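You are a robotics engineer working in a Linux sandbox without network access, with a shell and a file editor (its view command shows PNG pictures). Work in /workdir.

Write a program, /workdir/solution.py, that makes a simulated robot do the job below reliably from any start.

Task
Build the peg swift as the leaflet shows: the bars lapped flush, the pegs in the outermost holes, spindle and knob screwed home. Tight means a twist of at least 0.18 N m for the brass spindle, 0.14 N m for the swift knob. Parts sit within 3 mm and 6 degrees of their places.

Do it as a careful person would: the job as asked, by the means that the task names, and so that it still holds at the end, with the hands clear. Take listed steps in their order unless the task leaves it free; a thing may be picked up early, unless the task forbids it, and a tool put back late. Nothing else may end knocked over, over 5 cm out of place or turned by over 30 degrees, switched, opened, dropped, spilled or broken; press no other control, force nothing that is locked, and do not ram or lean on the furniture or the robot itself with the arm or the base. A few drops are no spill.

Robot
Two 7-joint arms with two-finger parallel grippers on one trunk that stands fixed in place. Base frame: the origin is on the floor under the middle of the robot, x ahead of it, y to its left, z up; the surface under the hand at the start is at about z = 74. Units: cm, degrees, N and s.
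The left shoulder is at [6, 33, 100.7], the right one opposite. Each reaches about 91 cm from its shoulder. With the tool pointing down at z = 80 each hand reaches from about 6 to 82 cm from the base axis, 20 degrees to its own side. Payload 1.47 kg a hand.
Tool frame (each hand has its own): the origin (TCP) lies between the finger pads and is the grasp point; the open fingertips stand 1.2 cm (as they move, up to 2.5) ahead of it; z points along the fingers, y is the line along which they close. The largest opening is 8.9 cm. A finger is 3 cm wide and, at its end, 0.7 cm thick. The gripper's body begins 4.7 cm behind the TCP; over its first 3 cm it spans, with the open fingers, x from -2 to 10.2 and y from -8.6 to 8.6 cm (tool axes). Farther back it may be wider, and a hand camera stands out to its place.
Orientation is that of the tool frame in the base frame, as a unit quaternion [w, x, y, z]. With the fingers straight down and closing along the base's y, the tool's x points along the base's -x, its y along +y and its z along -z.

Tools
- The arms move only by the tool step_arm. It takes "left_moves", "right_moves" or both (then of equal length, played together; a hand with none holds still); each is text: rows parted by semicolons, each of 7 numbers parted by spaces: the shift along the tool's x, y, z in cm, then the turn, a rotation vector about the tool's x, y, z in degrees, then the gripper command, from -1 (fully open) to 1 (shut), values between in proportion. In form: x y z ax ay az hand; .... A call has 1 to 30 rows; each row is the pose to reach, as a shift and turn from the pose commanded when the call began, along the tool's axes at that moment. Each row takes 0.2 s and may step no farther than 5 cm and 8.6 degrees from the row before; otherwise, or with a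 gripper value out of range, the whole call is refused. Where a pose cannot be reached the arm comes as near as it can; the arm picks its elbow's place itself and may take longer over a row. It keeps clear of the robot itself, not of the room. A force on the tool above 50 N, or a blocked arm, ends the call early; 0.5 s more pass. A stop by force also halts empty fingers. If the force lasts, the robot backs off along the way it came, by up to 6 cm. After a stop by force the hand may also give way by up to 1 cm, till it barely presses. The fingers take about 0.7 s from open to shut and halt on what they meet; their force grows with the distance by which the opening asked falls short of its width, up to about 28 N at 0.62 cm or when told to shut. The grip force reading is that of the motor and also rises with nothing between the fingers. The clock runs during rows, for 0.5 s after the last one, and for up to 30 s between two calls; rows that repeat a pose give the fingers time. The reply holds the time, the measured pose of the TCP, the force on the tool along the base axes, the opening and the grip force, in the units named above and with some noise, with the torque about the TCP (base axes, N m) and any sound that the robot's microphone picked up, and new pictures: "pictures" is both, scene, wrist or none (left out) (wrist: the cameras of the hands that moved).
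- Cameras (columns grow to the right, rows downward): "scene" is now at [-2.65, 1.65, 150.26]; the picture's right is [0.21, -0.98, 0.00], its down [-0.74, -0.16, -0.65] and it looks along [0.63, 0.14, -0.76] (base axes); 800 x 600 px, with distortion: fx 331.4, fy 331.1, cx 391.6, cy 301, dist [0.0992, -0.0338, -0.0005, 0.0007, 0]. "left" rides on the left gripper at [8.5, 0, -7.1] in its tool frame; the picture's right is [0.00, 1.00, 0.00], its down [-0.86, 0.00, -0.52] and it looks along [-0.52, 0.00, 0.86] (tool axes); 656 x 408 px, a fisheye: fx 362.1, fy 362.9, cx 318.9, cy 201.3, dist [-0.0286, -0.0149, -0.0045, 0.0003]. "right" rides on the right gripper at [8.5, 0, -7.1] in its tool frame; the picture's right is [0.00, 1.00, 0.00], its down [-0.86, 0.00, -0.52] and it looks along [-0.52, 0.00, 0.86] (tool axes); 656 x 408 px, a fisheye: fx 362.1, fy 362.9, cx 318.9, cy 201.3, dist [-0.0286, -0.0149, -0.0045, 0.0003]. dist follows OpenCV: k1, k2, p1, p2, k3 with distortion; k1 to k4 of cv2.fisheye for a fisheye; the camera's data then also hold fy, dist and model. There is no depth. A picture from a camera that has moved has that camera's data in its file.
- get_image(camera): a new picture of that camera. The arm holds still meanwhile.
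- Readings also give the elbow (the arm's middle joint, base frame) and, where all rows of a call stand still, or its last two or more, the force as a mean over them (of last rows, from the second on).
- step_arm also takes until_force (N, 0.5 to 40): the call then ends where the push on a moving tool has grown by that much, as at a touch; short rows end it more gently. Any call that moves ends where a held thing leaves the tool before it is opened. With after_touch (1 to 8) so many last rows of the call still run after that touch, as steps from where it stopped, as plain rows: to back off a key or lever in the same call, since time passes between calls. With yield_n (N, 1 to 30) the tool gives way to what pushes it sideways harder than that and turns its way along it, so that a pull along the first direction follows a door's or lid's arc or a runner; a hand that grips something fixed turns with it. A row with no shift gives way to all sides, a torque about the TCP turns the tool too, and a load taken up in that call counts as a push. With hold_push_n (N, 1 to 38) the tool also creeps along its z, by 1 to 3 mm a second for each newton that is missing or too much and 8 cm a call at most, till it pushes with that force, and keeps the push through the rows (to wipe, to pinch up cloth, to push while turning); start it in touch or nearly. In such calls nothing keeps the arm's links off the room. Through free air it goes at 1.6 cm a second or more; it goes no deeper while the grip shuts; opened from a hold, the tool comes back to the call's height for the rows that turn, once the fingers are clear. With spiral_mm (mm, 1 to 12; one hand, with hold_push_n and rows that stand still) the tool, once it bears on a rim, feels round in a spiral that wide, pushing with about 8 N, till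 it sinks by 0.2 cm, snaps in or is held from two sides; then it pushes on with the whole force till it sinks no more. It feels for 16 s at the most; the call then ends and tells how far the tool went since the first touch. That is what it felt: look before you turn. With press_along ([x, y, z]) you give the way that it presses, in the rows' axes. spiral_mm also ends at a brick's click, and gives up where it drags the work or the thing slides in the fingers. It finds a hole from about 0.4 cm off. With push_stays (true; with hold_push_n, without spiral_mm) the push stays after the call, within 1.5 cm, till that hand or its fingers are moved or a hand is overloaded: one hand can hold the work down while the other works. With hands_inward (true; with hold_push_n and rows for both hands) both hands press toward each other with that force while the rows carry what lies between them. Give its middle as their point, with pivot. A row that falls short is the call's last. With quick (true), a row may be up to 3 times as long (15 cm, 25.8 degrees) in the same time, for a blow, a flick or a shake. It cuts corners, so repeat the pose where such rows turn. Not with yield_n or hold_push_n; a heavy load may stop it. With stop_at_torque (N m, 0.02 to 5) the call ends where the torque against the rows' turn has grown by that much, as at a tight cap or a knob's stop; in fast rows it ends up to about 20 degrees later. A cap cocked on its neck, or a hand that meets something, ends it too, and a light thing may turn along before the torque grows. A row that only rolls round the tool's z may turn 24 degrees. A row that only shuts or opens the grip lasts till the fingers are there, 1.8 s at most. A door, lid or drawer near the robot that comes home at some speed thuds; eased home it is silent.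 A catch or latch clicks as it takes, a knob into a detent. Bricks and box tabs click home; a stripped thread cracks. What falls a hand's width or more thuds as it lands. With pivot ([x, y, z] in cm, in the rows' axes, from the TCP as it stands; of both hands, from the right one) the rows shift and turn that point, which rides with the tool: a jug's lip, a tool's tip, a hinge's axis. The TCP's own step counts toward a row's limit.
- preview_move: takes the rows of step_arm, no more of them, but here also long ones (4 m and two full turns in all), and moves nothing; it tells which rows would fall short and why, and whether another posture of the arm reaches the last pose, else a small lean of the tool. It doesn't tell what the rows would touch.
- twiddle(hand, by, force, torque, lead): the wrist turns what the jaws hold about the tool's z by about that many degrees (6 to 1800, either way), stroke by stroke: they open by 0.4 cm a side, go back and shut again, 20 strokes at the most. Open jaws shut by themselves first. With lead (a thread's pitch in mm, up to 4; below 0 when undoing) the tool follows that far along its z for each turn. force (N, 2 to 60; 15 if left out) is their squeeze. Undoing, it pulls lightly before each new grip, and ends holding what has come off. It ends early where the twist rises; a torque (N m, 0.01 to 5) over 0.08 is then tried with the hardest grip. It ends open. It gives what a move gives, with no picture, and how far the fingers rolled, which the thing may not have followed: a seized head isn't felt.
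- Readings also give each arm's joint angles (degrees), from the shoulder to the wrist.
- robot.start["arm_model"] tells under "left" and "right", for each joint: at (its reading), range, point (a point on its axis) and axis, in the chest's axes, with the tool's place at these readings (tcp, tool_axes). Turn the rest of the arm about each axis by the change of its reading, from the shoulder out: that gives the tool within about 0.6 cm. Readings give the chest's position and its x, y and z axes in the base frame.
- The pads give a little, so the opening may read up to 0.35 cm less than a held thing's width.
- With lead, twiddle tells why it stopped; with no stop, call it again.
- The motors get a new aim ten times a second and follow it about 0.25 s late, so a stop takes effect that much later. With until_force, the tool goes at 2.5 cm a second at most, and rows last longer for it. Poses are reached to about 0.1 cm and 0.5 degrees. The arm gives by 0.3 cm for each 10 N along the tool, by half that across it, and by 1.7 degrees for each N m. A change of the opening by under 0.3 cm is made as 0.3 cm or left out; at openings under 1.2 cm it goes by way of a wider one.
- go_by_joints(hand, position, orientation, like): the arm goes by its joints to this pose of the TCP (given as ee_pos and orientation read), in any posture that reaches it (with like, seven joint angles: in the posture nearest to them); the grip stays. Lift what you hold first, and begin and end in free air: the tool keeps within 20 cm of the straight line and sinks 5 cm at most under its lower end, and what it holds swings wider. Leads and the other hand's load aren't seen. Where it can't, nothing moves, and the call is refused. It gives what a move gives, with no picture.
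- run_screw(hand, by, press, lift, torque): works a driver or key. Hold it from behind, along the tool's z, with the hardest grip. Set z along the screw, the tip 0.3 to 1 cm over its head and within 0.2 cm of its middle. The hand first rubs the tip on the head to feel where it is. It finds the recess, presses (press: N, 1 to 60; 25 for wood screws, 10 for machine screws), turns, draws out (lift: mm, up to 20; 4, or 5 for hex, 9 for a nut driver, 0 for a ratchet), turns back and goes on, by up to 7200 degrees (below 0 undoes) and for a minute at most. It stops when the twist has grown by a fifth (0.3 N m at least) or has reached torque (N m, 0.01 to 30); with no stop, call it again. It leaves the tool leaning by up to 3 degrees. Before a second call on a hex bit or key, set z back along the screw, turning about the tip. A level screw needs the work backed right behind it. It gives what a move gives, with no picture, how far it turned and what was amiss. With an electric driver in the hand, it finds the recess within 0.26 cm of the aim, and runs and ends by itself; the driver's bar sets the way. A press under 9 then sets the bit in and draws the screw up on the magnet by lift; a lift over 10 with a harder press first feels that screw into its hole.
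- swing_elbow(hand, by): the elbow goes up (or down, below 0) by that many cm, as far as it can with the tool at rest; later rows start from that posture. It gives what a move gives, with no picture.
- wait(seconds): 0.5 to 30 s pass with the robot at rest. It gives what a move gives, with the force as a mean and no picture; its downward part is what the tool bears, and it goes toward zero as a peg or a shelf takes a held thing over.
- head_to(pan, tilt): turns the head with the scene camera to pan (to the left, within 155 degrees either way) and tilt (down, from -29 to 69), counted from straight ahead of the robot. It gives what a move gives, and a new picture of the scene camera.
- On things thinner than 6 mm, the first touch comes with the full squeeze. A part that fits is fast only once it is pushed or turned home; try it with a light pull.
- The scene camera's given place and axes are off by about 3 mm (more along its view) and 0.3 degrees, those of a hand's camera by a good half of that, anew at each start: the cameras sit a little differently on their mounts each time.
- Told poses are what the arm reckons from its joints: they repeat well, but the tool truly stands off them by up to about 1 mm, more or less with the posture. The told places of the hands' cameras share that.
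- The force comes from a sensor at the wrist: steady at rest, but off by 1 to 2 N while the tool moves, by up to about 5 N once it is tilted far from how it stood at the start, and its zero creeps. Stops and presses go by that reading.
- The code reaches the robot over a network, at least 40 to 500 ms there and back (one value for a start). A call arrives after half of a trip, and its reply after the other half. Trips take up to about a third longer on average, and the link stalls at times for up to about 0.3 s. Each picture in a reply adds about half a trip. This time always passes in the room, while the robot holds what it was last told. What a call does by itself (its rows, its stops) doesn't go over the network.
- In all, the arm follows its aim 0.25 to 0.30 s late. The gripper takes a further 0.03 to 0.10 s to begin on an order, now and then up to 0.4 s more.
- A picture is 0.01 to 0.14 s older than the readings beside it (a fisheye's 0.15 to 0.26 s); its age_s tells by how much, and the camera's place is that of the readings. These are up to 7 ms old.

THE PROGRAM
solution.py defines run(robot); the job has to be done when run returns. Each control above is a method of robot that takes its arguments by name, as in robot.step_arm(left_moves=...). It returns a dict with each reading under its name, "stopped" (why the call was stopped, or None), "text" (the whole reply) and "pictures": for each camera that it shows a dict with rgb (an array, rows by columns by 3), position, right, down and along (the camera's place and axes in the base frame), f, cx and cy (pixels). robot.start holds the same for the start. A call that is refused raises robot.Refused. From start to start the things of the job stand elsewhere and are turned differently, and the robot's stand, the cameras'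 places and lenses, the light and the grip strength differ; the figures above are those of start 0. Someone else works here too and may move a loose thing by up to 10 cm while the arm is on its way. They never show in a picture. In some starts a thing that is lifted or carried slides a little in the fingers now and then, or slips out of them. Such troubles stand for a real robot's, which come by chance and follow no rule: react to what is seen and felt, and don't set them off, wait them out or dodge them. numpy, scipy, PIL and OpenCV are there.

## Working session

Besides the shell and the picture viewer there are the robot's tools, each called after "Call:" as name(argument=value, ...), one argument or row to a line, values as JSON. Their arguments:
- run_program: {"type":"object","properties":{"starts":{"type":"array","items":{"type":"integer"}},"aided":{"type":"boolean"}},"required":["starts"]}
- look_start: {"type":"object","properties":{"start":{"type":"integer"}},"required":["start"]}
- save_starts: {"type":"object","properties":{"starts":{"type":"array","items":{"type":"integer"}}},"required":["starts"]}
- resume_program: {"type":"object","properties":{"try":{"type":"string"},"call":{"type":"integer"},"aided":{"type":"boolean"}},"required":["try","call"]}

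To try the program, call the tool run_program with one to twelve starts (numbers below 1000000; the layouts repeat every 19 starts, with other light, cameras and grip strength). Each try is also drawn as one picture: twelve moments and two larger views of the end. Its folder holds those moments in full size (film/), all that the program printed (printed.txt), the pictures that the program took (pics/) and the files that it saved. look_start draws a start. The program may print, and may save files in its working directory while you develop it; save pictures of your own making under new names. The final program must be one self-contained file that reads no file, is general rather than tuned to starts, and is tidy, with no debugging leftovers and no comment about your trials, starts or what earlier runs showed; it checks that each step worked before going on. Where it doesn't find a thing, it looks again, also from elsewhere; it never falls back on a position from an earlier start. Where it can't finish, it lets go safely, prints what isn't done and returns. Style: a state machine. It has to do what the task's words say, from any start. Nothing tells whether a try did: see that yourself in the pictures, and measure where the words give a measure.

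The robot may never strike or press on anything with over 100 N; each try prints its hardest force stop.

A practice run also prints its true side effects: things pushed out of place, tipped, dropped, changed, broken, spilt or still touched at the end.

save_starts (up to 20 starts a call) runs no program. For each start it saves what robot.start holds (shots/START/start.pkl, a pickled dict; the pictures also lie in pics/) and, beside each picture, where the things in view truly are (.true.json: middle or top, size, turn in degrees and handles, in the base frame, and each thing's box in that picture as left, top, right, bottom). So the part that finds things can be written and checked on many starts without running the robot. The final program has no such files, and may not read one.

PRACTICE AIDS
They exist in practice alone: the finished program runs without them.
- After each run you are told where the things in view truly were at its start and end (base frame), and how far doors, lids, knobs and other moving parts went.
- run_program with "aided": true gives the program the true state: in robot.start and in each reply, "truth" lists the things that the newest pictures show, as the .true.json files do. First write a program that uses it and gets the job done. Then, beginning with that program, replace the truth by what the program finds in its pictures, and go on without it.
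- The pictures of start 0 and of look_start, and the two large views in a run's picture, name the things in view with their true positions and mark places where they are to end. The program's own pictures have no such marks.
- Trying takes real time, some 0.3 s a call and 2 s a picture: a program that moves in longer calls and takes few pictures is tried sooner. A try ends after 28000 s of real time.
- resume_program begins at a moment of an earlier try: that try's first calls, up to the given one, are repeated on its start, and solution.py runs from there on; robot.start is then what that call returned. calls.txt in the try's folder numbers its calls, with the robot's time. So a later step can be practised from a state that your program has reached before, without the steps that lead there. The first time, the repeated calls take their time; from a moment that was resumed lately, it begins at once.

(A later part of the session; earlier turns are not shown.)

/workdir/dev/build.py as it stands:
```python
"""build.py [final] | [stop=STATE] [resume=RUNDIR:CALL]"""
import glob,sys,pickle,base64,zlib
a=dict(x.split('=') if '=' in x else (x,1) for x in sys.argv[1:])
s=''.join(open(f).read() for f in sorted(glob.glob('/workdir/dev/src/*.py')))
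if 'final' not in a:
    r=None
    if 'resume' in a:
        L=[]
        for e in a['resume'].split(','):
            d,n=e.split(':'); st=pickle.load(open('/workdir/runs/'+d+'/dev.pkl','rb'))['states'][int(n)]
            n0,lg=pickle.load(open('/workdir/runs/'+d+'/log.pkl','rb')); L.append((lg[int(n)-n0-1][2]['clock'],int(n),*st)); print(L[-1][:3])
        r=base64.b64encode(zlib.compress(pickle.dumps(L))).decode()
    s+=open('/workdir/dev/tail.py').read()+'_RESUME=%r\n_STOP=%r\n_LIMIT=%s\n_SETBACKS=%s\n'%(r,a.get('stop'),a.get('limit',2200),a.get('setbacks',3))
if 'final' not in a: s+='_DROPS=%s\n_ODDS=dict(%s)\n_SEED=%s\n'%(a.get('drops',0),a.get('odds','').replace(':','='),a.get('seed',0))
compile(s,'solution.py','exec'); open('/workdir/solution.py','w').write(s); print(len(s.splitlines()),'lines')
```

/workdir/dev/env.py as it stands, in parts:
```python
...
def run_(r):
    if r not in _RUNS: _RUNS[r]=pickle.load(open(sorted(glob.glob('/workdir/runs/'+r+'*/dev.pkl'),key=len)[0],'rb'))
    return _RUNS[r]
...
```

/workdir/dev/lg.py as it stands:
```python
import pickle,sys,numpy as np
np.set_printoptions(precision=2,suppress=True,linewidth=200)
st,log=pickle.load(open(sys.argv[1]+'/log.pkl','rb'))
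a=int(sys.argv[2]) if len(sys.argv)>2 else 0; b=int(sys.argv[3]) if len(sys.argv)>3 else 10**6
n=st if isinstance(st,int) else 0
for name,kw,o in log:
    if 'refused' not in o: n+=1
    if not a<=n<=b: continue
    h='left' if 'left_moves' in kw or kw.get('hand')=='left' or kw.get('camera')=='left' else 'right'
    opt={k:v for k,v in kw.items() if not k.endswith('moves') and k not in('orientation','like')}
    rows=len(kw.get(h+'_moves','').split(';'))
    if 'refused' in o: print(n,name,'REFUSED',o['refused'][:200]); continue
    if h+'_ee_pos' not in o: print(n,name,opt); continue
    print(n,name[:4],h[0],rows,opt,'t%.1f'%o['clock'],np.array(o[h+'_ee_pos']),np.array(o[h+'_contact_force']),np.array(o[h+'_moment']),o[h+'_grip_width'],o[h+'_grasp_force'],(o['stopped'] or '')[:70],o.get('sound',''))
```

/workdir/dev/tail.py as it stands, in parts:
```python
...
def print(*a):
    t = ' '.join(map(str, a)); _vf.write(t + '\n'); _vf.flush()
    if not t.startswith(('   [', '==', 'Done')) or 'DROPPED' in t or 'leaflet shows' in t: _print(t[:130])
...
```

```bash
cd /workdir && sed -n 9,22p runs/035_start19/verbose.txt | cut -c1-220; python dev/lg.py runs/035_start19 40 56; echo; sed -n 16,38p runs/035_start18/verbose.txt | cut -c1-220; python dev/lg.py runs/035_start18 94 108; python dev/ov.py r035_start19 grip c=3 >/dev/null; python - <<'E'
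exec(open('/workdir/dev/env.py').read())
print([(q['n'],q['who']) for q in run_('035_start19')['pics']][:30])
print([(q['n'],q['who']) for q in run_('035_start18')['pics']][:60])
E
```

```text
== LOWER_FOOT at call 40
   [41] survey t 88 cpu 11 missing []
   [45] fit locate share 0.76 -> [54.93  5.99 74.04] -0.0 
   [49] feel left False tcp [54.9   6.01 76.76]
While laying down the lower foot: the fingers missed the washer.
== LOWER_FOOT at call 55
   [56] survey t 115 cpu 16 missing []
   [60] fit locate share 1.00 -> [47.93 31.33 74.05] 88.7 
   [60] fit locate share 1.00 -> [55.21 36.11 74.03] -269.6 
   [64] feel left False tcp [47.87 26.94 76.79]
   [67] grip lower arm left at [47.93 31.33 74.05] yaw 89 z [-0. -0. -1.] open 3.60 held [-4.4   0.    2.72] goal (array([44.  , 40.  , 74.03]), array([0., 0., 1.]))
   [70] fit in_hand share 0.88 -> [43.86 39.95 77.99] 89.1 moved [-0.    0.04 -0.01] [ 0.1  -0.01 -0.07]
   [75] feel left True tcp [43.97 35.63 76.92] load z 0.16
== LOWER_FOOT at call 80
40 go_b r 1 {'hand': 'right', 'position': [26.490289038839805, -55.0040662391493, 99.79427448312012]} t86.9 [ 26.44 -55.    99.8 ] [0.1 0.1 0. ] [-0.02  0.01  0.  ] 8.84 0.1  
41 head r 1 {'pan': 8, 'tilt': 48} t88.1 [ 26.49 -55.    99.81] [0.4 0.3 0.1] [-0.05  0.05  0.  ] 8.84 0.0  
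42 step l 1 {} t93.4 [26.5  54.98 99.82] [-0.1  0.1 -0.3] [-0.02 -0.01  0.  ] 5.68 0.1  
43 go_b l 1 {'hand': 'left', 'position': [54.86679189564459, 5.540271089724049, 99.01860188008622]} t96.3 [54.84  5.41 98.96] [-0.5 -0.1  0. ] [ 0.02 -0.07  0.01] 5.68 0.1  
44 step l 5 {} t97.9 [54.97  5.63 84.85] [-0.1  0.   0.3] [-0.02 -0.03  0.  ] 5.68 0.0  
45 step l 1 {'pictures': 'wrist'} t98.7 [54.92  5.67 84.8 ] [-0.2  0.2  0.1] [-0.04 -0.03  0.  ] 5.68 0.0  
46 step l 1 {} t99.7 [54.92  5.66 84.8 ] [-0.2  0.3  0.1] [-0.05 -0.03  0.  ] 5.68 0.0  
47 step l 1 {} t100.6 [54.99  5.96 84.71] [-0.3  0.3  0. ] [-0.03 -0.05 -0.01] 5.68 0.0  
48 step l 4 {} t102.0 [54.9   5.99 79.27] [-0.3  0.2 -0.2] [-0.03 -0.04  0.  ] 5.68 0.0  
49 step l 9 {'until_force': 4.0} t104.4 [54.9   6.01 76.76] [-0.3  0.4  0.1] [-0.06 -0.06  0.01] 5.68 0.0  
50 step l 2 {} t105.4 [54.91  5.93 76.77] [-0.1  0.   0. ] [ 0.   -0.02  0.01] 5.68 0.1  
51 step l 1 {} t106.7 [54.95  5.92 76.75] [-0.4  0.2 -0.1] [-0.03 -0.05  0.01] 0.0 20.3  
52 step l 1 {} t107.7 [54.95  5.93 76.75] [-0.3  0.2 -0.1] [-0.03 -0.04  0.  ] 1.2 0.1  
53 step l 1 {} t108.7 [54.93  5.94 79.28] [-0.5  0.3  0.2] [-0.04 -0.06  0.  ] 1.2 0.0  
54 step l 7 {} t110.7 [54.81  6.06 99.05] [-0.5  0.  -0.2] [-0.01 -0.06 -0.01] 1.2 0.0  
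55 go_b l 1 {'hand': 'left', 'position': [26.52333910011228, 54.95900889469272, 99.80492515382616]} t113.6 [26.46 54.94 99.81] [0.  0.2 0.3] [-0.03  0.    0.  ] 1.2 0.1  
56 head r 1 {'pan': 8, 'tilt': 48} t114.7 [ 26.49 -55.02  99.81] [ 0.1  0.3 -0.2] [-0.05  0.01  0.  ] 8.84 0.0  

== LOWER_FOOT at call 67
   [68] survey t 146 cpu 17 missing []
   [72] fit locate share 0.84 -> [ 80.03 -31.    74.  ] -3.2 
   [80] feel right False tcp [ 79.68 -30.96  77.05]
   [82] grip knob right at [ 80.03 -31.    74.  ] yaw -183 z [ 0.26 -0.02 -0.97] open 3.07 held [-0.46  0.    3.05] goal (array([ 64., -48.,  74.]), array([0., 0., 1.]))
   [85] fit in_hand share 0.94 -> [ 64.01 -48.12  77.98] 86.8 moved [0.03 0.03 0.02] [ 0.01 -0.13  0.04]
   [89] feel right True tcp [ 64.04 -47.61  77.1 ] load z 0.04
== LOWER_FOOT at call 94
   [95] survey t 201 cpu 22 missing []
   [99] fit locate share 0.99 -> [67.71 -4.36 74.  ] 43.8 
   [104] feel right True tcp [64.57 -7.43 78.26]
While laying down the lower foot: the fingers met something at the lower foot.
== LOWER_FOOT at call 107
   [108] survey t 227 cpu 27 missing []
   [112] fit locate share 1.00 -> [70.68  1.78 73.99] 44.3 
   [120] feel right False tcp [66.4  -2.34 76.67]
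   [122] grip lower foot right at [70.68  1.78 73.99] yaw -135 z [-0.    0.01 -1.  ] open 4.00 held [6.   0.   2.68] goal (array([59.5, -2.5, 74. ]), array([0., 0., 1.]))
   [125] fit in_hand share 0.75 -> [60.87 -7.31 77.31] 14.8 moved [-0.    0.03  0.12] [-0.04 -0.69  0.3 ]
   [132] feel right True tcp [53.61 -4.05 76.68] load z -0.07
   [135] fit bars share 0.95 -> [59.39 -2.53 74.  ] 15.1 
   [135] fit is_seated share 0.95 -> [59.39 -2.53 74.01] 15.1 
   [135] is_seated lower foot True rise 0.01
Done: laying down the lower foot.
94 go_b r 1 {'hand': 'right', 'position': [26.497446910029666, -55.00060348666917, 99.81936856322058]} t199.4 [ 26.47 -54.98  99.84] [ 0.2 -0.7  0.3] [0.1  0.03 0.  ] 4.19 0.1  
95 head r 1 {'pan': 8, 'tilt': 48} t200.6 [ 26.5  -55.    99.85] [ 0.1 -0.7  0.4] [0.09 0.02 0.  ] 4.19 0.0  
96 step r 1 {} t206.3 [ 26.5  -55.    99.86] [ 0.3 -0.7  0.3] [0.1  0.04 0.  ] 6.01 0.0  
97 go_b r 1 {'hand': 'right', 'position': [64.83111906818525, -7.808120831787344, 98.99661601939299]} t209.6 [64.85 -7.9  98.88] [-0.1 -0.1  0.4] [ 0.02 -0.01  0.  ] 6.01 0.0  
98 step r 5 {} t212.1 [64.79 -7.68 84.85] [ 0.1 -0.2  0.6] [0.04 0.02 0.  ] 6.01 0.0  
99 step r 1 {'pictures': 'wrist'} t213.0 [64.8  -7.69 84.85] [ 0.2 -0.3  0.6] [0.05 0.03 0.  ] 6.01 0.1  
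100 step r 1 {} t214.1 [64.8  -7.68 84.85] [ 0.2 -0.3  0.5] [0.04 0.03 0.  ] 6.01 0.1  
101 step r 1 {} t215.0 [64.51 -7.41 84.66] [ 0.2 -0.2  0.4] [0.03 0.03 0.01] 6.01 0.0  
102 step r 4 {} t216.5 [64.51 -7.39 79.15] [ 0.  -0.3  0.2] [ 0.05 -0.01  0.  ] 6.01 0.0  
103 step r 9 {'until_force': 4.0} t218.3 [64.56 -7.42 78.26] [-0.3 -0.4  0.4] [ 0.06 -0.06  0.  ] 6.01 0.6 stopped in row 6 (right hand): the force on the tool changed by as muc 
104 step r 6 {'until_force': 4.0} t219.6 [64.57 -7.43 78.26] [ 0.  -0.5  0.3] [0.08 0.   0.  ] 6.01 0.1 stopped in row 3 (right hand): the force on the tool changed by as muc 
105 step r 1 {} t220.6 [64.61 -7.43 80.74] [ 0.2 -0.4  0. ] [ 0.05  0.02 -0.01] 6.01 0.2  
106 step r 7 {} t222.8 [64.51 -7.41 98.94] [ 0.  -0.4 -0.7] [0.05 0.   0.  ] 5.95 0.0  
107 go_b r 1 {'hand': 'right', 'position': [26.497446910029666, -55.00060348666917, 99.81936856322058]} t225.4 [ 26.45 -54.95  99.83] [ 0.2 -0.3 -0.1] [ 0.04  0.03 -0.01] 6.01 0.0  
108 head r 1 {'pan': 8, 'tilt': 48} t226.6 [ 26.5  -54.95  99.84] [ 0.  -0.4 -0.1] [0.06 0.   0.  ] 6.01 0.1  
[(3, 'survey'), (12, 'survey'), (17, 'look_round'), (19, 'look_round'), (21, 'look_round'), (23, 'look_round'), (31, 'look_round'), (33, 'look_round'), (35, 'look_round'), (37, 'look_round'), (41, 'survey'), (45, 'grip'), (56, 'survey'), (60, 'grip'), (70, 'check_load'), (81, 'survey'), (85, 'grip'), (96, 'check_load'), (105, 'survey'), (109, 'grip'), (118, 'check_load'), (131, 'survey'), (135, 'grip'), (146, 'check_load'), (153, 'looks_seated'), (157, 'survey'), (161, 'grip'), (171, 'check_load'), (183, 'looks_seated'), (187, 'survey')]
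[(3, 'survey'), (12, 'survey'), (17, 'look_round'), (19, 'look_round'), (21, 'look_round'), (23, 'look_round'), (31, 'look_round'), (33, 'look_round'), (35, 'look_round'), (37, 'look_round'), (41, 'survey'), (45, 'grip'), (58, 'check_load'), (68, 'survey'), (72, 'grip'), (85, 'check_load'), (95, 'survey'), (99, 'grip'), (108, 'survey'), (112, 'grip'), (125, 'check_load'), (135, 'looks_seated'), (139, 'survey'), (143, 'grip'), (159, 'check_load'), (170, 'looks_seated'), (174, 'survey'), (178, 'grip'), (192, 'check_load'), (201, 'survey'), (205, 'grip'), (225, 'look_round'), (227, 'look_round'), (231, 'survey'), (235, 'grip'), (252, 'look_round'), (254, 'look_round'), (258, 'survey'), (262, 'grip'), (275, 'check_load'), (286, 'survey'), (290, 'grip'), (300, 'check_load'), (310, 'looks_seated'), (314, 'survey'), (321, 'screw_home'), (330, 'screw_home'), (339, 'screw_home'), (348, 'screw_home'), (359, 'screw_home'), (368, 'looks_seated'), (372, 'survey'), (376, 'grip'), (395, 'look_round'), (397, 'look_round'), (401, 'survey'), (405, 'grip'), (415, 'check_load'), (423, 'looks_seated'), (427, 'survey')]
```

```bash
cd /workdir && grep -n "washer" runs/035_start19/verbose.txt | cut -c1-200; python dev/ov.py r035_start19 41 56 r035_start18 95 108 c=2 >/dev/null; sed -n 58,82p runs/035_start18/verbose.txt | cut -c1-220; sed -n 17,48p runs/035_start16/verbose.txt | cut -c1-220
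```

```text
13:While laying down the lower foot: the fingers missed the washer.
106:   [289] grip washer left at [46.37  2.88 74.04] yaw -220 z [ 0.01  0.   -1.  ] open 3.64 held [0.   0.   2.71] goal (array([56.77,  8.03, 79.2 ]), array([0., 0., 1.]))
112:   [300] is_seated washer True rise 0.18
113:Done: putting on the washer.
== SPINDLE at call 200
   [201] survey t 403 cpu 45 missing []
   [205] fit locate share 0.83 -> [ 50.25 -30.25  75.46] -134.1 
   [209] feel right False tcp [ 49.53 -30.97  77.08]
   [212] grip spindle right at [ 50.25 -30.25  75.46] yaw 46 z [ 0.31  0.32 -0.9 ] open 2.88 held [-0.17  0.    1.85] goal (array([59.58, -2.45, 78.  ]), array([0., 0., 1.]))
   [216] DROPPED spindle at [ 54.96 -11.79  81.8 ] row 23 of 29
While standing the spindle in the feet: the spindle has slipped out.
== SPINDLE at call 220
   [227] fit STRAY share 0.41 -> [ 58.99 -17.25  77.49] -52.7 up [-1.    0.05 -0.08]
   [227] fit STRAY share 0.44 -> [ 59.15 -18.12  76.  ] -0.6 up [ 0.05 -0.07  1.  ]
   [231] survey t 471 cpu 56 missing []
   [235] fit locate share 0.44 -> [ 59.81 -18.53  77.5 ] -50.3 
   [241] feel right False tcp [ 59.8  -18.5   79.12]
While standing the spindle in the feet: the fingers missed the spindle.
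== SPINDLE at call 247
   [254] fit STRAY share 0.77 -> [ 59.07 -18.75  75.45] -50.8 up [-1.    0.06  0.  ]
   [254] fit STRAY share 0.47 -> [ 59.12 -18.78  74.22] 0.1 up [0.09 0.02 1.  ]
   [258] survey t 534 cpu 72 missing []
   [262] fit locate share 0.86 -> [ 59.05 -18.71  75.48] -50.8 
   [270] feel right False tcp [ 59.53 -19.3   77.01]
   [272] grip spindle right at [ 59.05 -18.71  75.48] yaw -51 z [-0.16  0.2  -0.97] open 2.91 held [0.35 0.   1.73] goal (array([ 52.  , -20.  ,  75.48]), array([-1.,  0.,  0.]))
   [275] fit in_hand share 0.92 -> [ 52.   -20.12  79.43] -125.4 moved [-0.02 -0.01  0.08] [ 0.   -0.19 -0.02]
   [280] feel right True tcp [ 51.58 -20.59  77.04] load z 1.39
== SPINDLE at call 285
   [286] survey t 588 cpu 80 missing []
== LOWER_FOOT at call 66
   [67] survey t 138 cpu 17 missing []
   [71] fit locate share 0.97 -> [ 51.18 -14.03  73.99] 0.0 
   [79] feel right False tcp [ 51.18 -14.01  76.78]
   [81] grip knob right at [ 51.18 -14.03  73.99] yaw -160 z [-0. -0. -1.] open 3.09 held [ 0.   -0.    2.76] goal (array([ 48.  , -24.  ,  73.99]), array([0., 0., 1.]))
   [85] DROPPED knob at [ 48.81 -21.49  79.86] row 7 of 9
While laying down the lower foot: the knob has slipped out.
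== LOWER_FOOT at call 89
   [96] fit STRAY share 0.80 -> [ 56.7  -26.71  80.83] -176.1 up [ 0.02 -0.01 -1.  ]
   [96] fit STRAY share 0.19 -> [ 40.07 -12.56  75.41] 3.9 up [-0.14  0.11  0.98]
   [96] fit STRAY share 0.40 -> [ 41.05 -28.18  75.59] -177.5 up [-1.    0.01  0.04]
   [100] survey t 201 cpu 27 missing []
   [104] fit locate share 0.12 -> [ 55.92 -27.6   80.83] -176.0 
While laying down the lower foot: the knob is not where it was.
== LOWER_FOOT at call 107
   [114] fit STRAY share 0.29 -> [ 58.48 -30.13  75.93] -178.8 up [-0.05  0.17 -0.98]
   [114] fit STRAY share 0.24 -> [ 60.28 -18.38  80.93] 0.6 up [-0.01  0.04  1.  ]
   [114] fit STRAY share 0.64 -> [ 60.67 -16.63  79.4 ] -132.3 up [-1.   -0.   -0.02]
   [118] survey t 246 cpu 40 missing []
   [122] fit locate share 0.34 -> [ 58.73 -16.43  79.4 ] -127.2 
While laying down the lower foot: the knob is not where it was.
== LOWER_FOOT at call 125
   [132] fit STRAY share 0.58 -> [ 59.09 -26.37  79.93] -182.9 up [-0.01  0.03 -1.  ]
   [132] fit STRAY share 0.57 -> [ 59.6  -13.94  74.82] 3.3 up [-0.11  0.17  0.98]
   [132] fit STRAY share 0.95 -> [ 60.35 -14.27  75.53] -200.7 up [-1.   -0.01  0.  ]
   [136] survey t 293 cpu 50 missing []
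   [140] fit locate share 0.81 -> [ 60.26 -14.21  75.52] -201.9 
   [144] feel right False tcp [ 57.84 -13.29  77.07]
   [147] grip knob right at [ 60.26 -14.21  75.52] yaw -22 z [ 0.41 -0.15 -0.9 ] open 3.20 held [-1.61  0.    2.57] goal (array([ 48.  , -24.  ,  73.99]), array([0., 0., 1.]))
   [150] fit in_hand share 0.79 -> [ 48.01 -24.02  77.98] 68.1 moved [-0.01  0.03 -0.01] [ 0.01 -0.01  0.36]
   [157] feel right True tcp [ 47.34 -25.53  76.67] load z 0.09
== LOWER_FOOT at call 162
```

View /tmp/a.png

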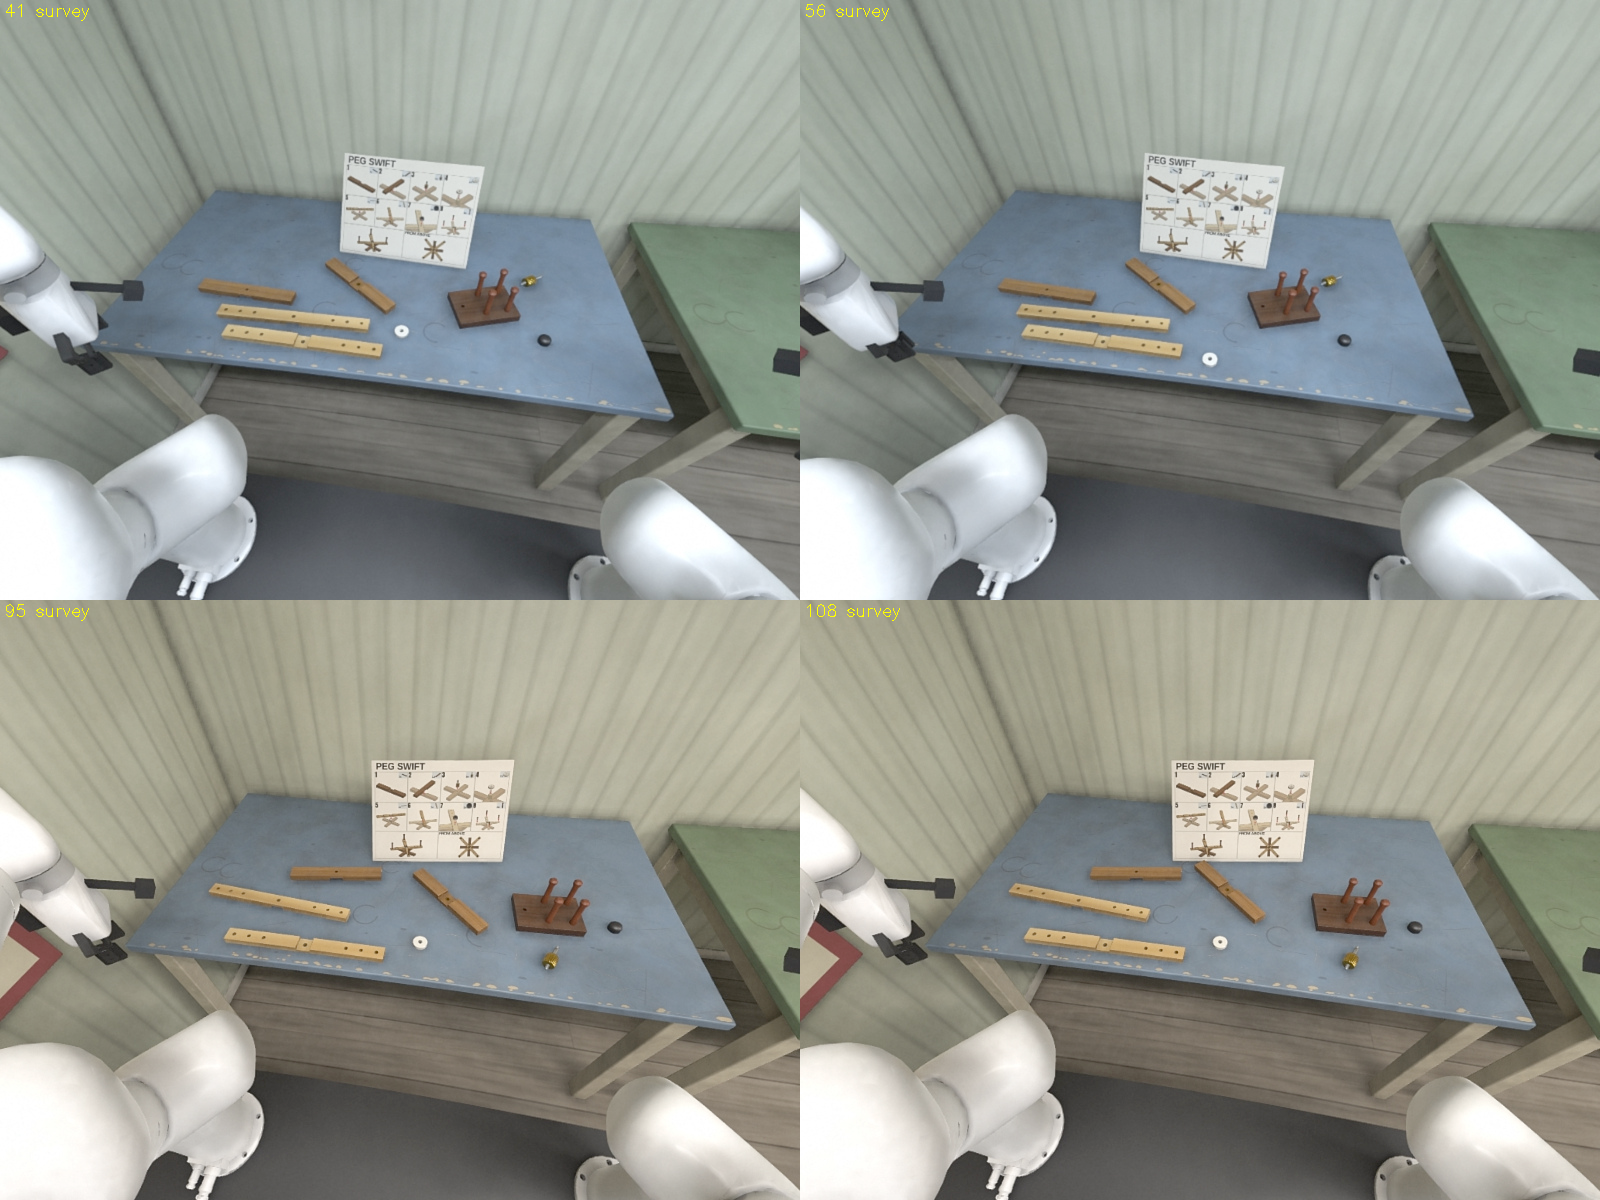

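```bash
cd /workdir && cp -r dev/src dev/src_035 && python dev/build.py limit=4000 setbacks=6 && du -sh runs && df -h /workdir | tail -1
```

```text
2399 lines
1.4G	runs
/dev/vda        252G  2.9G   79G   4% /
```

Call:
run_program(
  starts=[38,39,40,41,42,43,44,45,46,47,48,49],
)

```text
start 38: the program ran to its end; ended at 1717 s after 931 calls; force stops 0; side effects: none; picture: runs/036_start38/film.png
truly, at the start (base frame, cm): 
truly, at the end (base frame, cm): lower swift foot middle [57.6, 10.2, 75.1], turned -170.0 degrees; swift cross foot middle [57.5, 10.2, 75.1], turned -80.0 degrees; swift arm middle [57.6, 10.2, 81.1], turned -126.0 degrees; swift arm middle [57.7, 10.2, 81.1], turned -35.0 degrees; swift peg middle [73.1, -0.8, 85.6], turned -5.0 degrees; swift peg middle [68.7, 25.6, 85.6], turned 92.0 degrees; swift peg middle [42.2, 21.3, 85.6], turned -178.0 degrees; swift peg middle [46.5, -5.1, 85.6], turned -88.0 degrees; brass spindle middle [57.6, 10.2, 78.8], turned -146.0 degrees; swift knob middle [57.6, 10.2, 83.2], turned -51.0 degrees
While lapping the upper foot over it: the upper foot does not go into its place.
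Done: turning the arms as the leaflet shows them.

start 39: the program ran to its end; ended at 1774 s after 866 calls; force stops 0; side effects: none; picture: runs/036_start39/film.png
truly, at the start (base frame, cm): 
truly, at the end (base frame, cm): lower swift foot middle [55.6, 4.7, 75.1], turned -105.0 degrees; swift cross foot middle [55.5, 4.7, 75.1], turned 165.0 degrees; swift arm middle [55.6, 4.8, 81.1], turned -60.0 degrees; swift arm middle [55.6, 4.8, 81.1], turned 29.0 degrees; swift peg middle [65.0, -11.8, 85.6], turned -21.0 degrees; swift peg middle [72.2, 14.0, 85.6], turned 69.0 degrees; swift peg middle [46.2, 21.3, 85.6], turned 179.0 degrees; swift peg middle [39.0, -4.4, 85.6], turned -111.0 degrees; brass spindle middle [55.6, 4.7, 78.8], turned -101.0 degrees; swift knob middle [55.6, 4.7, 83.2], turned 21.0 degrees
While lapping the upper arm over it: the upper arm has slipped out.
While starting the knob on its thread: the fingers missed the knob.
Done: turning the arms as the leaflet shows them.

start 40: the program ran to its end; ended at 1301 s after 505 calls; force stops 0; side effects: none; picture: runs/036_start40/film.png
truly, at the start (base frame, cm): 
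truly, at the end (base frame, cm): lower swift foot middle [56.6, 4.6, 76.0], turned 0.0 degrees; swift cross foot middle [68.6, 32.0, 75.1], turned 78.0 degrees; nylon spacer middle [48.8, -11.8, 74.5], turned 110.0 degrees; swift arm middle [48.0, 28.9, 74.9], turned 90.0 degrees; swift arm middle [58.0, 48.0, 74.9], turned -87.0 degrees; swift peg middle [59.9, -24.7, 80.0], turned -89.0 degrees; swift peg middle [66.9, -24.6, 80.0], turned -89.0 degrees; swift peg middle [60.0, -30.7, 80.0], turned -89.0 degrees; swift peg middle [67.0, -30.6, 80.0], turned -89.0 degrees; brass spindle middle [51.6, -27.1, 75.5], turned 144.0 degrees; swift knob middle [64.1, -43.9, 75.1], turned -178.0 degrees
While laying down the lower foot: the lower foot has slipped out.
While laying down the lower foot: the lower foot has slipped out.
While laying down the lower foot: the lower foot is nowhere to be seen.
While laying down the lower foot: the lower foot is nowhere to be seen.
While laying down the lower foot: the lower foot is nowhere to be seen.
While laying down the lower foot: the lower foot is nowhere to be seen.
Not done: laying down the lower foot; lapping the upper foot over it; standing the spindle in the feet; screwing the spindle home;

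start 41: the program ran to its end; ended at 1583 s after 809 calls; force stops 0; side effects: none; picture: runs/036_start41/film.png
truly, at the start (base frame, cm): 
truly, at the end (base frame, cm): lower swift foot middle [51.2, -2.0, 75.1], turned -136.0 degrees; swift cross foot middle [51.2, -2.0, 75.1], turned 134.0 degrees; swift arm middle [51.3, -2.0, 81.1], turned -90.0 degrees; swift arm middle [51.3, -2.0, 81.1], turned 179.0 degrees; swift peg middle [51.1, -20.9, 85.6], turned -57.0 degrees; swift peg middle [70.2, -2.4, 85.6], turned 33.0 degrees; swift peg middle [51.4, 17.0, 85.6], turned 144.0 degrees; swift peg middle [32.3, -1.6, 85.6], turned -130.0 degrees; swift knob middle [51.2, -2.0, 83.2], turned -127.0 degrees
Done: turning the arms as the leaflet shows them.

start 42: the program ran to its end; ended at 1535 s after 822 calls; force stops 0; side effects: none; picture: runs/036_start42/film.png
truly, at the start (base frame, cm): 
truly, at the end (base frame, cm): lower swift foot middle [58.6, 1.7, 75.1], turned 44.0 degrees; swift cross foot middle [58.6, 1.7, 75.1], turned 134.0 degrees; swift arm middle [58.7, 1.6, 81.1], turned -91.0 degrees; swift arm middle [58.7, 1.6, 81.1], turned -2.0 degrees; swift peg middle [58.3, -17.4, 85.6], turned -87.0 degrees; swift peg middle [77.6, 1.0, 85.6], turned 22.0 degrees; swift peg middle [59.0, 20.6, 85.6], turned 122.0 degrees; swift peg middle [39.7, 2.3, 85.6], turned -158.0 degrees; swift knob middle [58.6, 1.7, 83.2], turned 96.0 degrees
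Done: turning the arms as the leaflet shows them.

start 43: the program ran to its end; ended at 1734 s after 769 calls; force stops 0; side effects: none; picture: runs/036_start43/film.png
truly, at the start (base frame, cm): 
truly, at the end (base frame, cm): lower swift foot middle [61.5, -4.1, 75.1], turned 28.0 degrees; swift cross foot middle [61.5, -4.2, 75.1], turned 119.0 degrees; swift arm middle [61.5, -4.1, 81.1], turned -106.0 degrees; swift arm middle [61.5, -4.1, 81.1], turned 163.0 degrees; swift peg middle [79.6, -9.7, 85.6], turned 12.0 degrees; swift peg middle [56.2, -22.3, 85.6], turned -77.0 degrees; swift peg middle [43.4, 1.5, 85.6], turned -148.0 degrees; swift peg middle [66.9, 14.1, 85.6], turned 103.0 degrees; swift knob middle [61.5, -4.1, 83.2], turned -130.0 degrees
Done: turning the arms as the leaflet shows them.

start 44: the program ran to its end; ended at 1565 s after 848 calls; force stops 0; side effects: none; picture: runs/036_start44/film.png
truly, at the start (base frame, cm): 
truly, at the end (base frame, cm): lower swift foot middle [61.5, 1.8, 75.1], turned -120.0 degrees; swift cross foot middle [61.5, 1.9, 75.1], turned -30.0 degrees; swift arm middle [61.6, 1.9, 81.1], turned -75.0 degrees; swift arm middle [61.6, 1.9, 81.1], turned -166.0 degrees; swift peg middle [66.6, -16.4, 85.6], turned -59.0 degrees; swift peg middle [79.9, 6.6, 85.6], turned 29.0 degrees; swift peg middle [56.6, 20.1, 85.6], turned 120.0 degrees; swift peg middle [43.2, -2.8, 85.6], turned -151.0 degrees; swift knob middle [61.5, 1.8, 83.2], turned -103.0 degrees
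Done: turning the arms as the leaflet shows them.

start 45: the program ran to its end; ended at 1467 s after 780 calls; force stops 0; side effects: none; picture: runs/036_start45/film.png
truly, at the start (base frame, cm): 
truly, at the end (base frame, cm): lower swift foot middle [54.1, 6.3, 75.1], turned 45.0 degrees; swift cross foot middle [54.0, 6.3, 75.1], turned -45.0 degrees; swift arm middle [54.1, 6.3, 81.1], turned 89.0 degrees; swift arm middle [54.1, 6.3, 81.1], turned 178.0 degrees; swift peg middle [73.1, 5.8, 85.6], turned 27.0 degrees; swift peg middle [53.9, -12.7, 85.6], turned -62.0 degrees; swift peg middle [35.1, 6.8, 85.6], turned -133.0 degrees; swift peg middle [54.3, 25.3, 85.6], turned 137.0 degrees; swift knob middle [54.1, 6.3, 83.2], turned 179.0 degrees
Done: turning the arms as the leaflet shows them.

start 46: the program ran to its end; ended at 1615 s after 721 calls; force stops 0; side effects: none; picture: runs/036_start46/film.png
truly, at the start (base frame, cm): 
truly, at the end (base frame, cm): lower swift foot middle [55.6, -0.8, 75.1], turned -136.0 degrees; swift cross foot middle [55.5, -0.8, 75.1], turned -46.0 degrees; swift arm middle [55.6, -0.9, 81.1], turned -90.0 degrees; swift arm middle [55.6, -0.9, 81.1], turned 179.0 degrees; swift peg middle [55.4, -19.9, 85.6], turned -57.0 degrees; swift peg middle [74.6, -1.4, 85.6], turned 32.0 degrees; swift peg middle [55.8, 18.1, 85.6], turned 123.0 degrees; swift peg middle [36.6, -0.4, 85.6], turned -148.0 degrees; swift knob middle [55.6, -0.8, 83.2], turned -36.0 degrees
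Done: turning the arms as the leaflet shows them.

start 47: the program ran to its end; ended at 1702 s after 814 calls; force stops 0; side effects: none; picture: runs/036_start47/film.png
truly, at the start (base frame, cm): 
truly, at the end (base frame, cm): lower swift foot middle [53.8, 6.3, 75.1], turned 45.0 degrees; swift cross foot middle [53.8, 6.3, 75.1], turned -45.0 degrees; swift arm middle [53.9, 6.3, 81.1], turned 90.0 degrees; swift arm middle [53.9, 6.3, 81.1], turned 179.0 degrees; swift peg middle [53.8, -12.7, 85.6], turned -78.0 degrees; swift peg middle [72.9, 5.8, 85.6], turned 13.0 degrees; swift peg middle [54.0, 25.2, 85.6], turned 103.0 degrees; swift peg middle [35.0, 6.7, 85.6], turned -148.0 degrees; swift knob middle [53.8, 6.3, 83.2], turned -126.0 degrees
While standing the spindle in the feet: the spindle has slipped out.
Done: turning the arms as the leaflet shows them.

start 48: the program ran to its end; ended at 1559 s after 782 calls; force stops 0; side effects: none; picture: runs/036_start48/film.png
truly, at the start (base frame, cm): 
truly, at the end (base frame, cm): lower swift foot middle [55.7, 12.2, 75.1], turned -1.0 degrees; swift cross foot middle [55.7, 12.2, 75.1], turned -91.0 degrees; swift arm middle [55.8, 12.2, 81.1], turned -136.0 degrees; swift arm middle [55.8, 12.2, 81.1], turned -46.0 degrees; swift peg middle [69.0, -1.4, 85.6], turned -35.0 degrees; swift peg middle [69.4, 25.4, 85.6], turned 55.0 degrees; swift peg middle [42.6, 26.0, 85.6], turned 146.0 degrees; swift peg middle [42.1, -1.0, 85.6], turned -125.0 degrees; brass spindle middle [55.7, 12.2, 78.8], turned -132.0 degrees; swift knob middle [55.7, 12.2, 83.2], turned -146.0 degrees
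While standing the spindle in the feet: the fingers missed the spindle.
Done: turning the arms as the leaflet shows them.

start 49: the program ran to its end; ended at 1715 s after 841 calls; force stops 0; side effects: none; picture: runs/036_start49/film.png
truly, at the start (base frame, cm): 
truly, at the end (base frame, cm): lower swift foot middle [58.8, 1.9, 75.1], turned -136.0 degrees; swift cross foot middle [58.8, 1.9, 75.1], turned 134.0 degrees; swift arm middle [58.9, 2.0, 81.1], turned 89.0 degrees; swift arm middle [58.9, 2.0, 81.1], turned -2.0 degrees; swift peg middle [58.6, -17.0, 85.6], turned -72.0 degrees; swift peg middle [77.8, 1.4, 85.6], turned 29.0 degrees; swift peg middle [59.2, 20.9, 85.6], turned 119.0 degrees; swift peg middle [39.9, 2.6, 85.6], turned -150.0 degrees; swift knob middle [58.8, 1.9, 83.2], turned -42.0 degrees
While laying down the lower foot: the lower foot has slipped out.
While lapping the upper arm over it: the upper arm has slipped out.
Done: turning the arms as the leaflet shows them.
```

```bash
cd /workdir && ls runs/036_start40 && head -70 runs/036_start40/verbose.txt | cut -c1-230
```

```text
calls.txt
dev.pkl
film
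film.png
log.pkl
pics
printed.txt
solution.py
verbose.txt
== CALIBRATE at call 2
   [3] survey t 8 cpu 5 missing []
   [8] feel left True tcp [56.07  0.   76.51]
   [8] touch_table 74.05
   [12] survey t 36 cpu 10 missing []
   [17] fit mount share 1.00 -> [48.11 28.93 74.06] -269.7 
   [31] fit mount share 0.76 -> [47.99 28.89 74.02] -269.9 
Done: finding the table and setting up the cameras.
== LOWER_FOOT at call 40
   [41] survey t 106 cpu 15 missing []
   [45] fit locate share 1.00 -> [56.6  33.4  74.09] -267.5 
   [49] feel left False tcp [56.82 29.01 76.75]
   [51] grip upper arm left at [56.6  33.4  74.09] yaw -267 z [ 0.  0. -1.] open 3.60 held [-4.4   0.    2.72] goal (array([58.  , 48.  , 74.05]), array([0., 0., 1.]))
   [54] fit in_hand share 0.92 -> [57.97 48.   77.98] -267.5 moved [0.   0.04 0.01] [-0.06 -0.22  0.1 ]
   [59] feel left True tcp [58.26 43.59 76.85] load z 0.02
== LOWER_FOOT at call 64
   [65] survey t 156 cpu 21 missing []
   [69] fit locate share 0.70 -> [ 81.52 -22.18  74.05] 2.5 
   [77] feel right False tcp [ 81.19 -22.16  77.08]
   [79] grip knob right at [ 81.52 -22.18  74.05] yaw -178 z [ 0.26  0.01 -0.97] open 3.08 held [-0.46  0.    3.05] goal (array([ 64.  , -44.  ,  74.05]), array([0., 0., 1.]))
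   [82] fit in_hand share 0.94 -> [ 63.79 -43.95  77.97] -177.6 moved [-0.21 -0.01  0.05] [-0.02 -0.69 -0.05]
   [86] feel right True tcp [ 63.85 -43.96  77.28] load z 0.05
== LOWER_FOOT at call 91
   [92] survey t 214 cpu 27 missing []
   [96] fit locate share 1.00 -> [70.29 -0.52 74.03] -260.7 
   [104] feel left False tcp [69.52  3.81 76.69]
   [106] grip lower foot left at [70.29 -0.52 74.03] yaw -261 z [ 0. -0. -1.] open 4.00 held [4.4  0.   2.68] goal (array([56.5 ,  2.  , 74.05]), array([0., 0., 1.]))
   [108] STOP stopped in row 9 (left hand): the held thing left the tool; the commanded pose is now the measured one
While laying down the lower foot: the lower foot has slipped out.
== LOWER_FOOT at call 112
   [119] fit STRAY share 0.95 -> [65.79  1.88 74.05] -229.4 up [ 0.   -0.01  1.  ]
   [123] survey t 297 cpu 49 missing []
   [127] fit locate share 1.00 -> [65.75  1.85 74.07] -229.4 
   [134] feel left False tcp [62.88  5.22 76.72]
   [138] grip lower foot left at [65.75  1.85 74.07] yaw -230 z [ 0. -0. -1.] open 4.00 held [4.4  0.   2.68] goal (array([56.5 ,  2.  , 74.05]), array([0., 0., 1.]))
   [140] STOP stopped in row 11 (left hand): the held thing left the tool; the commanded pose is now the measured one
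While laying down the lower foot: the lower foot has slipped out.
== LOWER_FOOT at call 144
   [151] fit STRAY share 0.42 -> [56.58  5.88 76.21] -179.9 up [ 0.   -0.22  0.98]
   [162] fit STRAY share 0.25 -> [56.55  3.4  75.98] -0.1 up [ 0.   -0.06  1.  ]
   [184] fit STRAY share 0.28 -> [55.24  4.37 75.56] -180.4 up [-0.23 -0.36  0.9 ]
   [218] fit STRAY share 0.29 -> [55.25  3.99 75.62] -180.7 up [-0.22 -0.22  0.95]
   [234] fit STRAY share 0.28 -> [55.89  3.55 76.08] -181.3 up [-0.08 -0.06  0.99]
   [249] survey t 630 cpu 128 missing ['lower foot']
While laying down the lower foot: the lower foot is nowhere to be seen.
== LOWER_FOOT at call 249
   [257] fit STRAY share 0.34 -> [54.71  3.62 75.15] -0.3 up [ 0.01 -0.16  0.99]
   [303] fit STRAY share 0.29 -> [55.23  3.98 75.62] -180.7 up [-0.22 -0.21  0.95]
   [319] fit STRAY share 0.26 -> [55.04  4.34 75.42] -178.7 up [-0.19 -0.42  0.89]
   [334] survey t 848 cpu 185 missing ['lower foot']
While laying down the lower foot: the lower foot is nowhere to be seen.
== LOWER_FOOT at call 334
   [342] fit STRAY share 0.35 -> [54.54  3.68 75.14] 0.1 up [-0.   -0.11  0.99]
   [388] fit STRAY share 0.27 -> [55.18  3.8  75.71] -181.7 up [-0.23 -0.15  0.96]
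   [404] fit STRAY share 0.28 -> [55.04  4.17 75.49] -0.6 up [0.2  0.28 0.94]
   [419] survey t 1072 cpu 243 missing ['lower foot']
While laying down the lower foot: the lower foot is nowhere to be seen.
== LOWER_FOOT at call 419
   [427] fit STRAY share 0.25 -> [54.83  4.39 75.55] 0.1 up [0.09 0.39 0.92]
   [473] fit STRAY share 0.27 -> [55.19  3.77 75.68] -181.9 up [-0.22 -0.13  0.97]
   [489] fit STRAY share 0.29 -> [54.97  5.08 73.97] -177.9 up [-0.1  -0.08  0.99]
   [504] survey t 1298 cpu 301 missing ['lower foot']
While laying down the lower foot: the lower foot is nowhere to be seen.
Not done: laying down the lower foot; lapping the upper foot over it; standing the spindle in the feet; screwing the spindle home; putting on the washer; putting on the lower arm; lapping the upper arm over it; starting the knob o
```

View /workdir/runs/036_start40/film.png

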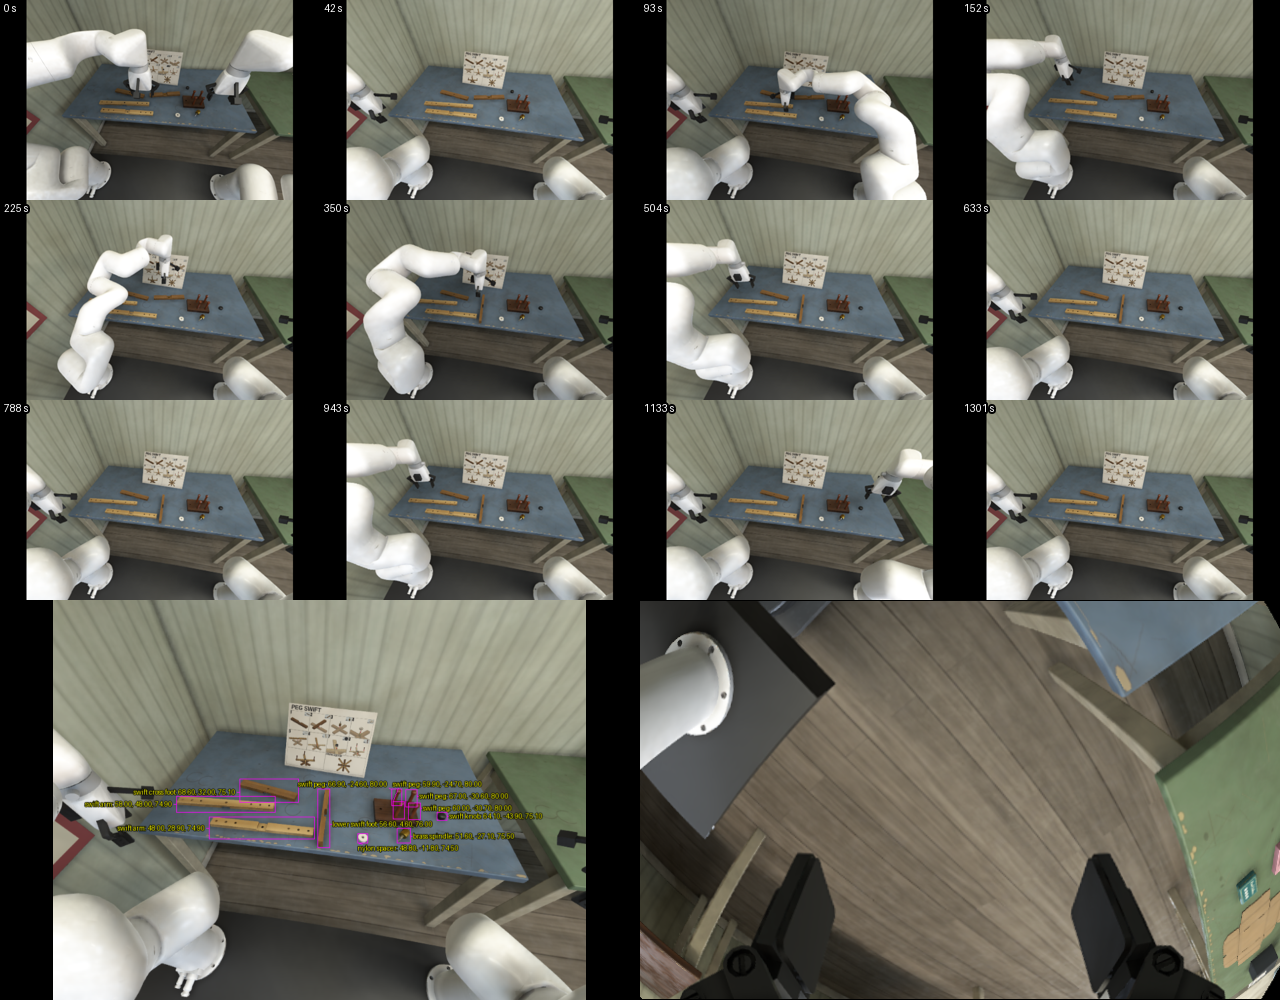

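```bash
cd /workdir && python dev/lg.py runs/036_start40 136 143; python - <<'E'
exec(open('/workdir/dev/env.py').read())
print([(q['n'],q['who']) for q in run_('036_start40')['pics']][10:40])
E
python dev/ov.py r036_start40 149 151 160 162 c=2 >/dev/null; grep -n -A14 "== UPPER_FOOT" runs/036_start38/verbose.txt | cut -c1-200 | head -120
```

```text
136 step l 2 {} t323.6 [62.88  5.1  76.68] [0.1 0.5 0.3] [-0.08  0.01  0.01] 5.96 0.1  
137 step l 2 {} t324.9 [62.87  5.24 76.79] [0.1 0.4 0.2] [-0.07  0.    0.  ] 6.01 0.2  
138 step l 1 {} t326.9 [62.88  5.24 76.78] [0.1 0.2 0.1] [-0.08 -0.04  0.01] 4.0 21.7  
139 step l 5 {} t328.9 [62.85  5.18 79.27] [ 0.2  0.6 -1.5] [-0.04  0.06  0.  ] 4.0 21.4  
140 step l 11 {} t332.2 [52.14  7.17 80.48] [-0.1  0.4  0.2] [-0.08 -0.01  0.  ] 0.0 18.1 stopped in row 11 (left hand): the held thing left the tool; the comma 
141 step l 1 {} t333.6 [52.13  7.15 80.48] [-0.1  0.5  0.2] [-0.09 -0.02  0.  ] 1.2 0.1  
142 step l 1 {} t334.8 [52.09  7.08 83.06] [0.  0.2 0.6] [-0.06 -0.02  0.01] 1.2 0.1  
143 step l 6 {} t337.0 [52.11  7.07 98.94] [ 0.3  0.1 -0.1] [-0.05  0.02 -0.01] 1.2 0.0  
[(41, 'survey'), (45, 'grip'), (54, 'check_load'), (65, 'survey'), (69, 'grip'), (82, 'check_load'), (92, 'survey'), (96, 'grip'), (117, 'look_round'), (119, 'look_round'), (123, 'survey'), (127, 'grip'), (149, 'look_round'), (151, 'look_round'), (155, 'survey'), (160, 'look_round'), (162, 'look_round'), (170, 'look_round'), (176, 'look_round'), (182, 'look_round'), (184, 'look_round'), (192, 'look_round'), (198, 'look_round'), (204, 'look_round'), (210, 'look_round'), (216, 'look_round'), (218, 'look_round'), (226, 'look_round'), (232, 'look_round'), (234, 'look_round')]
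42:== UPPER_FOOT at call 144
43-   [145] survey t 280 cpu 44 missing []
44-   [149] fit locate share 1.00 -> [62.89 52.42 74.02] 86.7 
45-   [156] feel left False tcp [62.66 48.04 76.74]
46-   [161] grip upper foot left at [62.89 52.42 74.02] yaw -93 z [ 0. -0. -1.] open 4.00 held [4.4  0.   2.68] goal (array([59.5 ,  8.04, 74.02]), array([0., 0., 1.]))
47-   [164] fit in_hand share 0.55 -> [54.58  6.72 78.74] -75.2 moved [0.09 0.07 0.28] [0.02 1.14 0.16]
48-   [164] fit bars share 0.98 -> [59.44  8.   74.03] 14.9 
49-   [171] feel left True tcp [58.33 12.32 78.18] load z 1.01
50-   [172] wiggle 0.15 short 0.98 F [-0.1 -1.6  2.2]
51-   [174] feel left True tcp [58.33 12.34 78.13] load z 0.96
52-   [175] wiggle 0.22 short 0.91 F [1.2 2.2 2.5]
53-   [177] feel left True tcp [58.32 12.37 78.1 ] load z 0.93
54-   [178] wiggle 0.32 short 0.83 F [1.  2.5 2.1]
55-   [180] feel left True tcp [58.27 12.39 78.02] load z 0.85
56-   [183] fit in_hand share 0.55 -> [54.63  6.58 78.82] -75.3 moved [ 0.14 -0.   -0.2 ] [0.   2.64 0.11]
--
85:== UPPER_FOOT at call 252
86-   [259] fit STRAY share 0.81 -> [62.43 47.26 73.99] 86.9 up [0.   0.12 0.99]
87-   [263] survey t 539 cpu 67 missing []
88-   [267] fit locate share 1.00 -> [47.87 31.35 74.03] 88.3 
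89-   [271] feel left False tcp [47.69 27.   76.69]
90-   [273] grip lower arm left at [47.87 31.35 74.03] yaw 88 z [ 0.    0.01 -1.  ] open 3.61 held [-4.4   0.    2.72] goal (array([48.  , 38.  , 74.02]), array([0., 0., 1.]))
91-   [276] fit in_hand share 0.87 -> [47.96 38.05 78.02] 88.0 moved [0.03 0.03 0.01] [0.05 0.46 0.09]
92-   [283] feel left True tcp [47.86 33.58 76.71] load z 0.02
93:== UPPER_FOOT at call 288
94-   [289] survey t 582 cpu 73 missing []
95-   [293] fit locate share 1.00 -> [62.68 47.19 74.03] 86.9 
96-   [299] feel left False tcp [62.44 42.8  76.76]
97-   [301] grip upper foot left at [62.68 47.19 74.03] yaw -93 z [ 0. -0. -1.] open 4.00 held [4.4  0.   2.68] goal (array([58.99,  9.77, 74.02]), array([0., 0., 1.]))
98-   [304] fit in_hand share 0.70 -> [54.11  8.42 79.07] -74.7 moved [-0.04  0.05 -0.13] [0.03 0.23 0.02]
99-   [304] fit bars share 0.99 -> [58.85 10.32 74.03] 15.3 
100-   [310] feel left True tcp [57.76 14.56 76.6 ] load z 0.03
101-   [313] fit bars share 0.96 -> [58.92 10.31 74.02] 15.3 
102-   [313] fit is_seated share 0.93 -> [58.92 10.3  74.02] -74.8 
103-   [313] is_seated upper foot True rise -0.00
104-Done: lapping the upper foot over it.
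105-== SPINDLE at call 316
106-   [317] survey t 636 cpu 79 missing []
107-   [321] fit locate share 0.86 -> [ 66.59 -37.86  75.48] -56.1 
```

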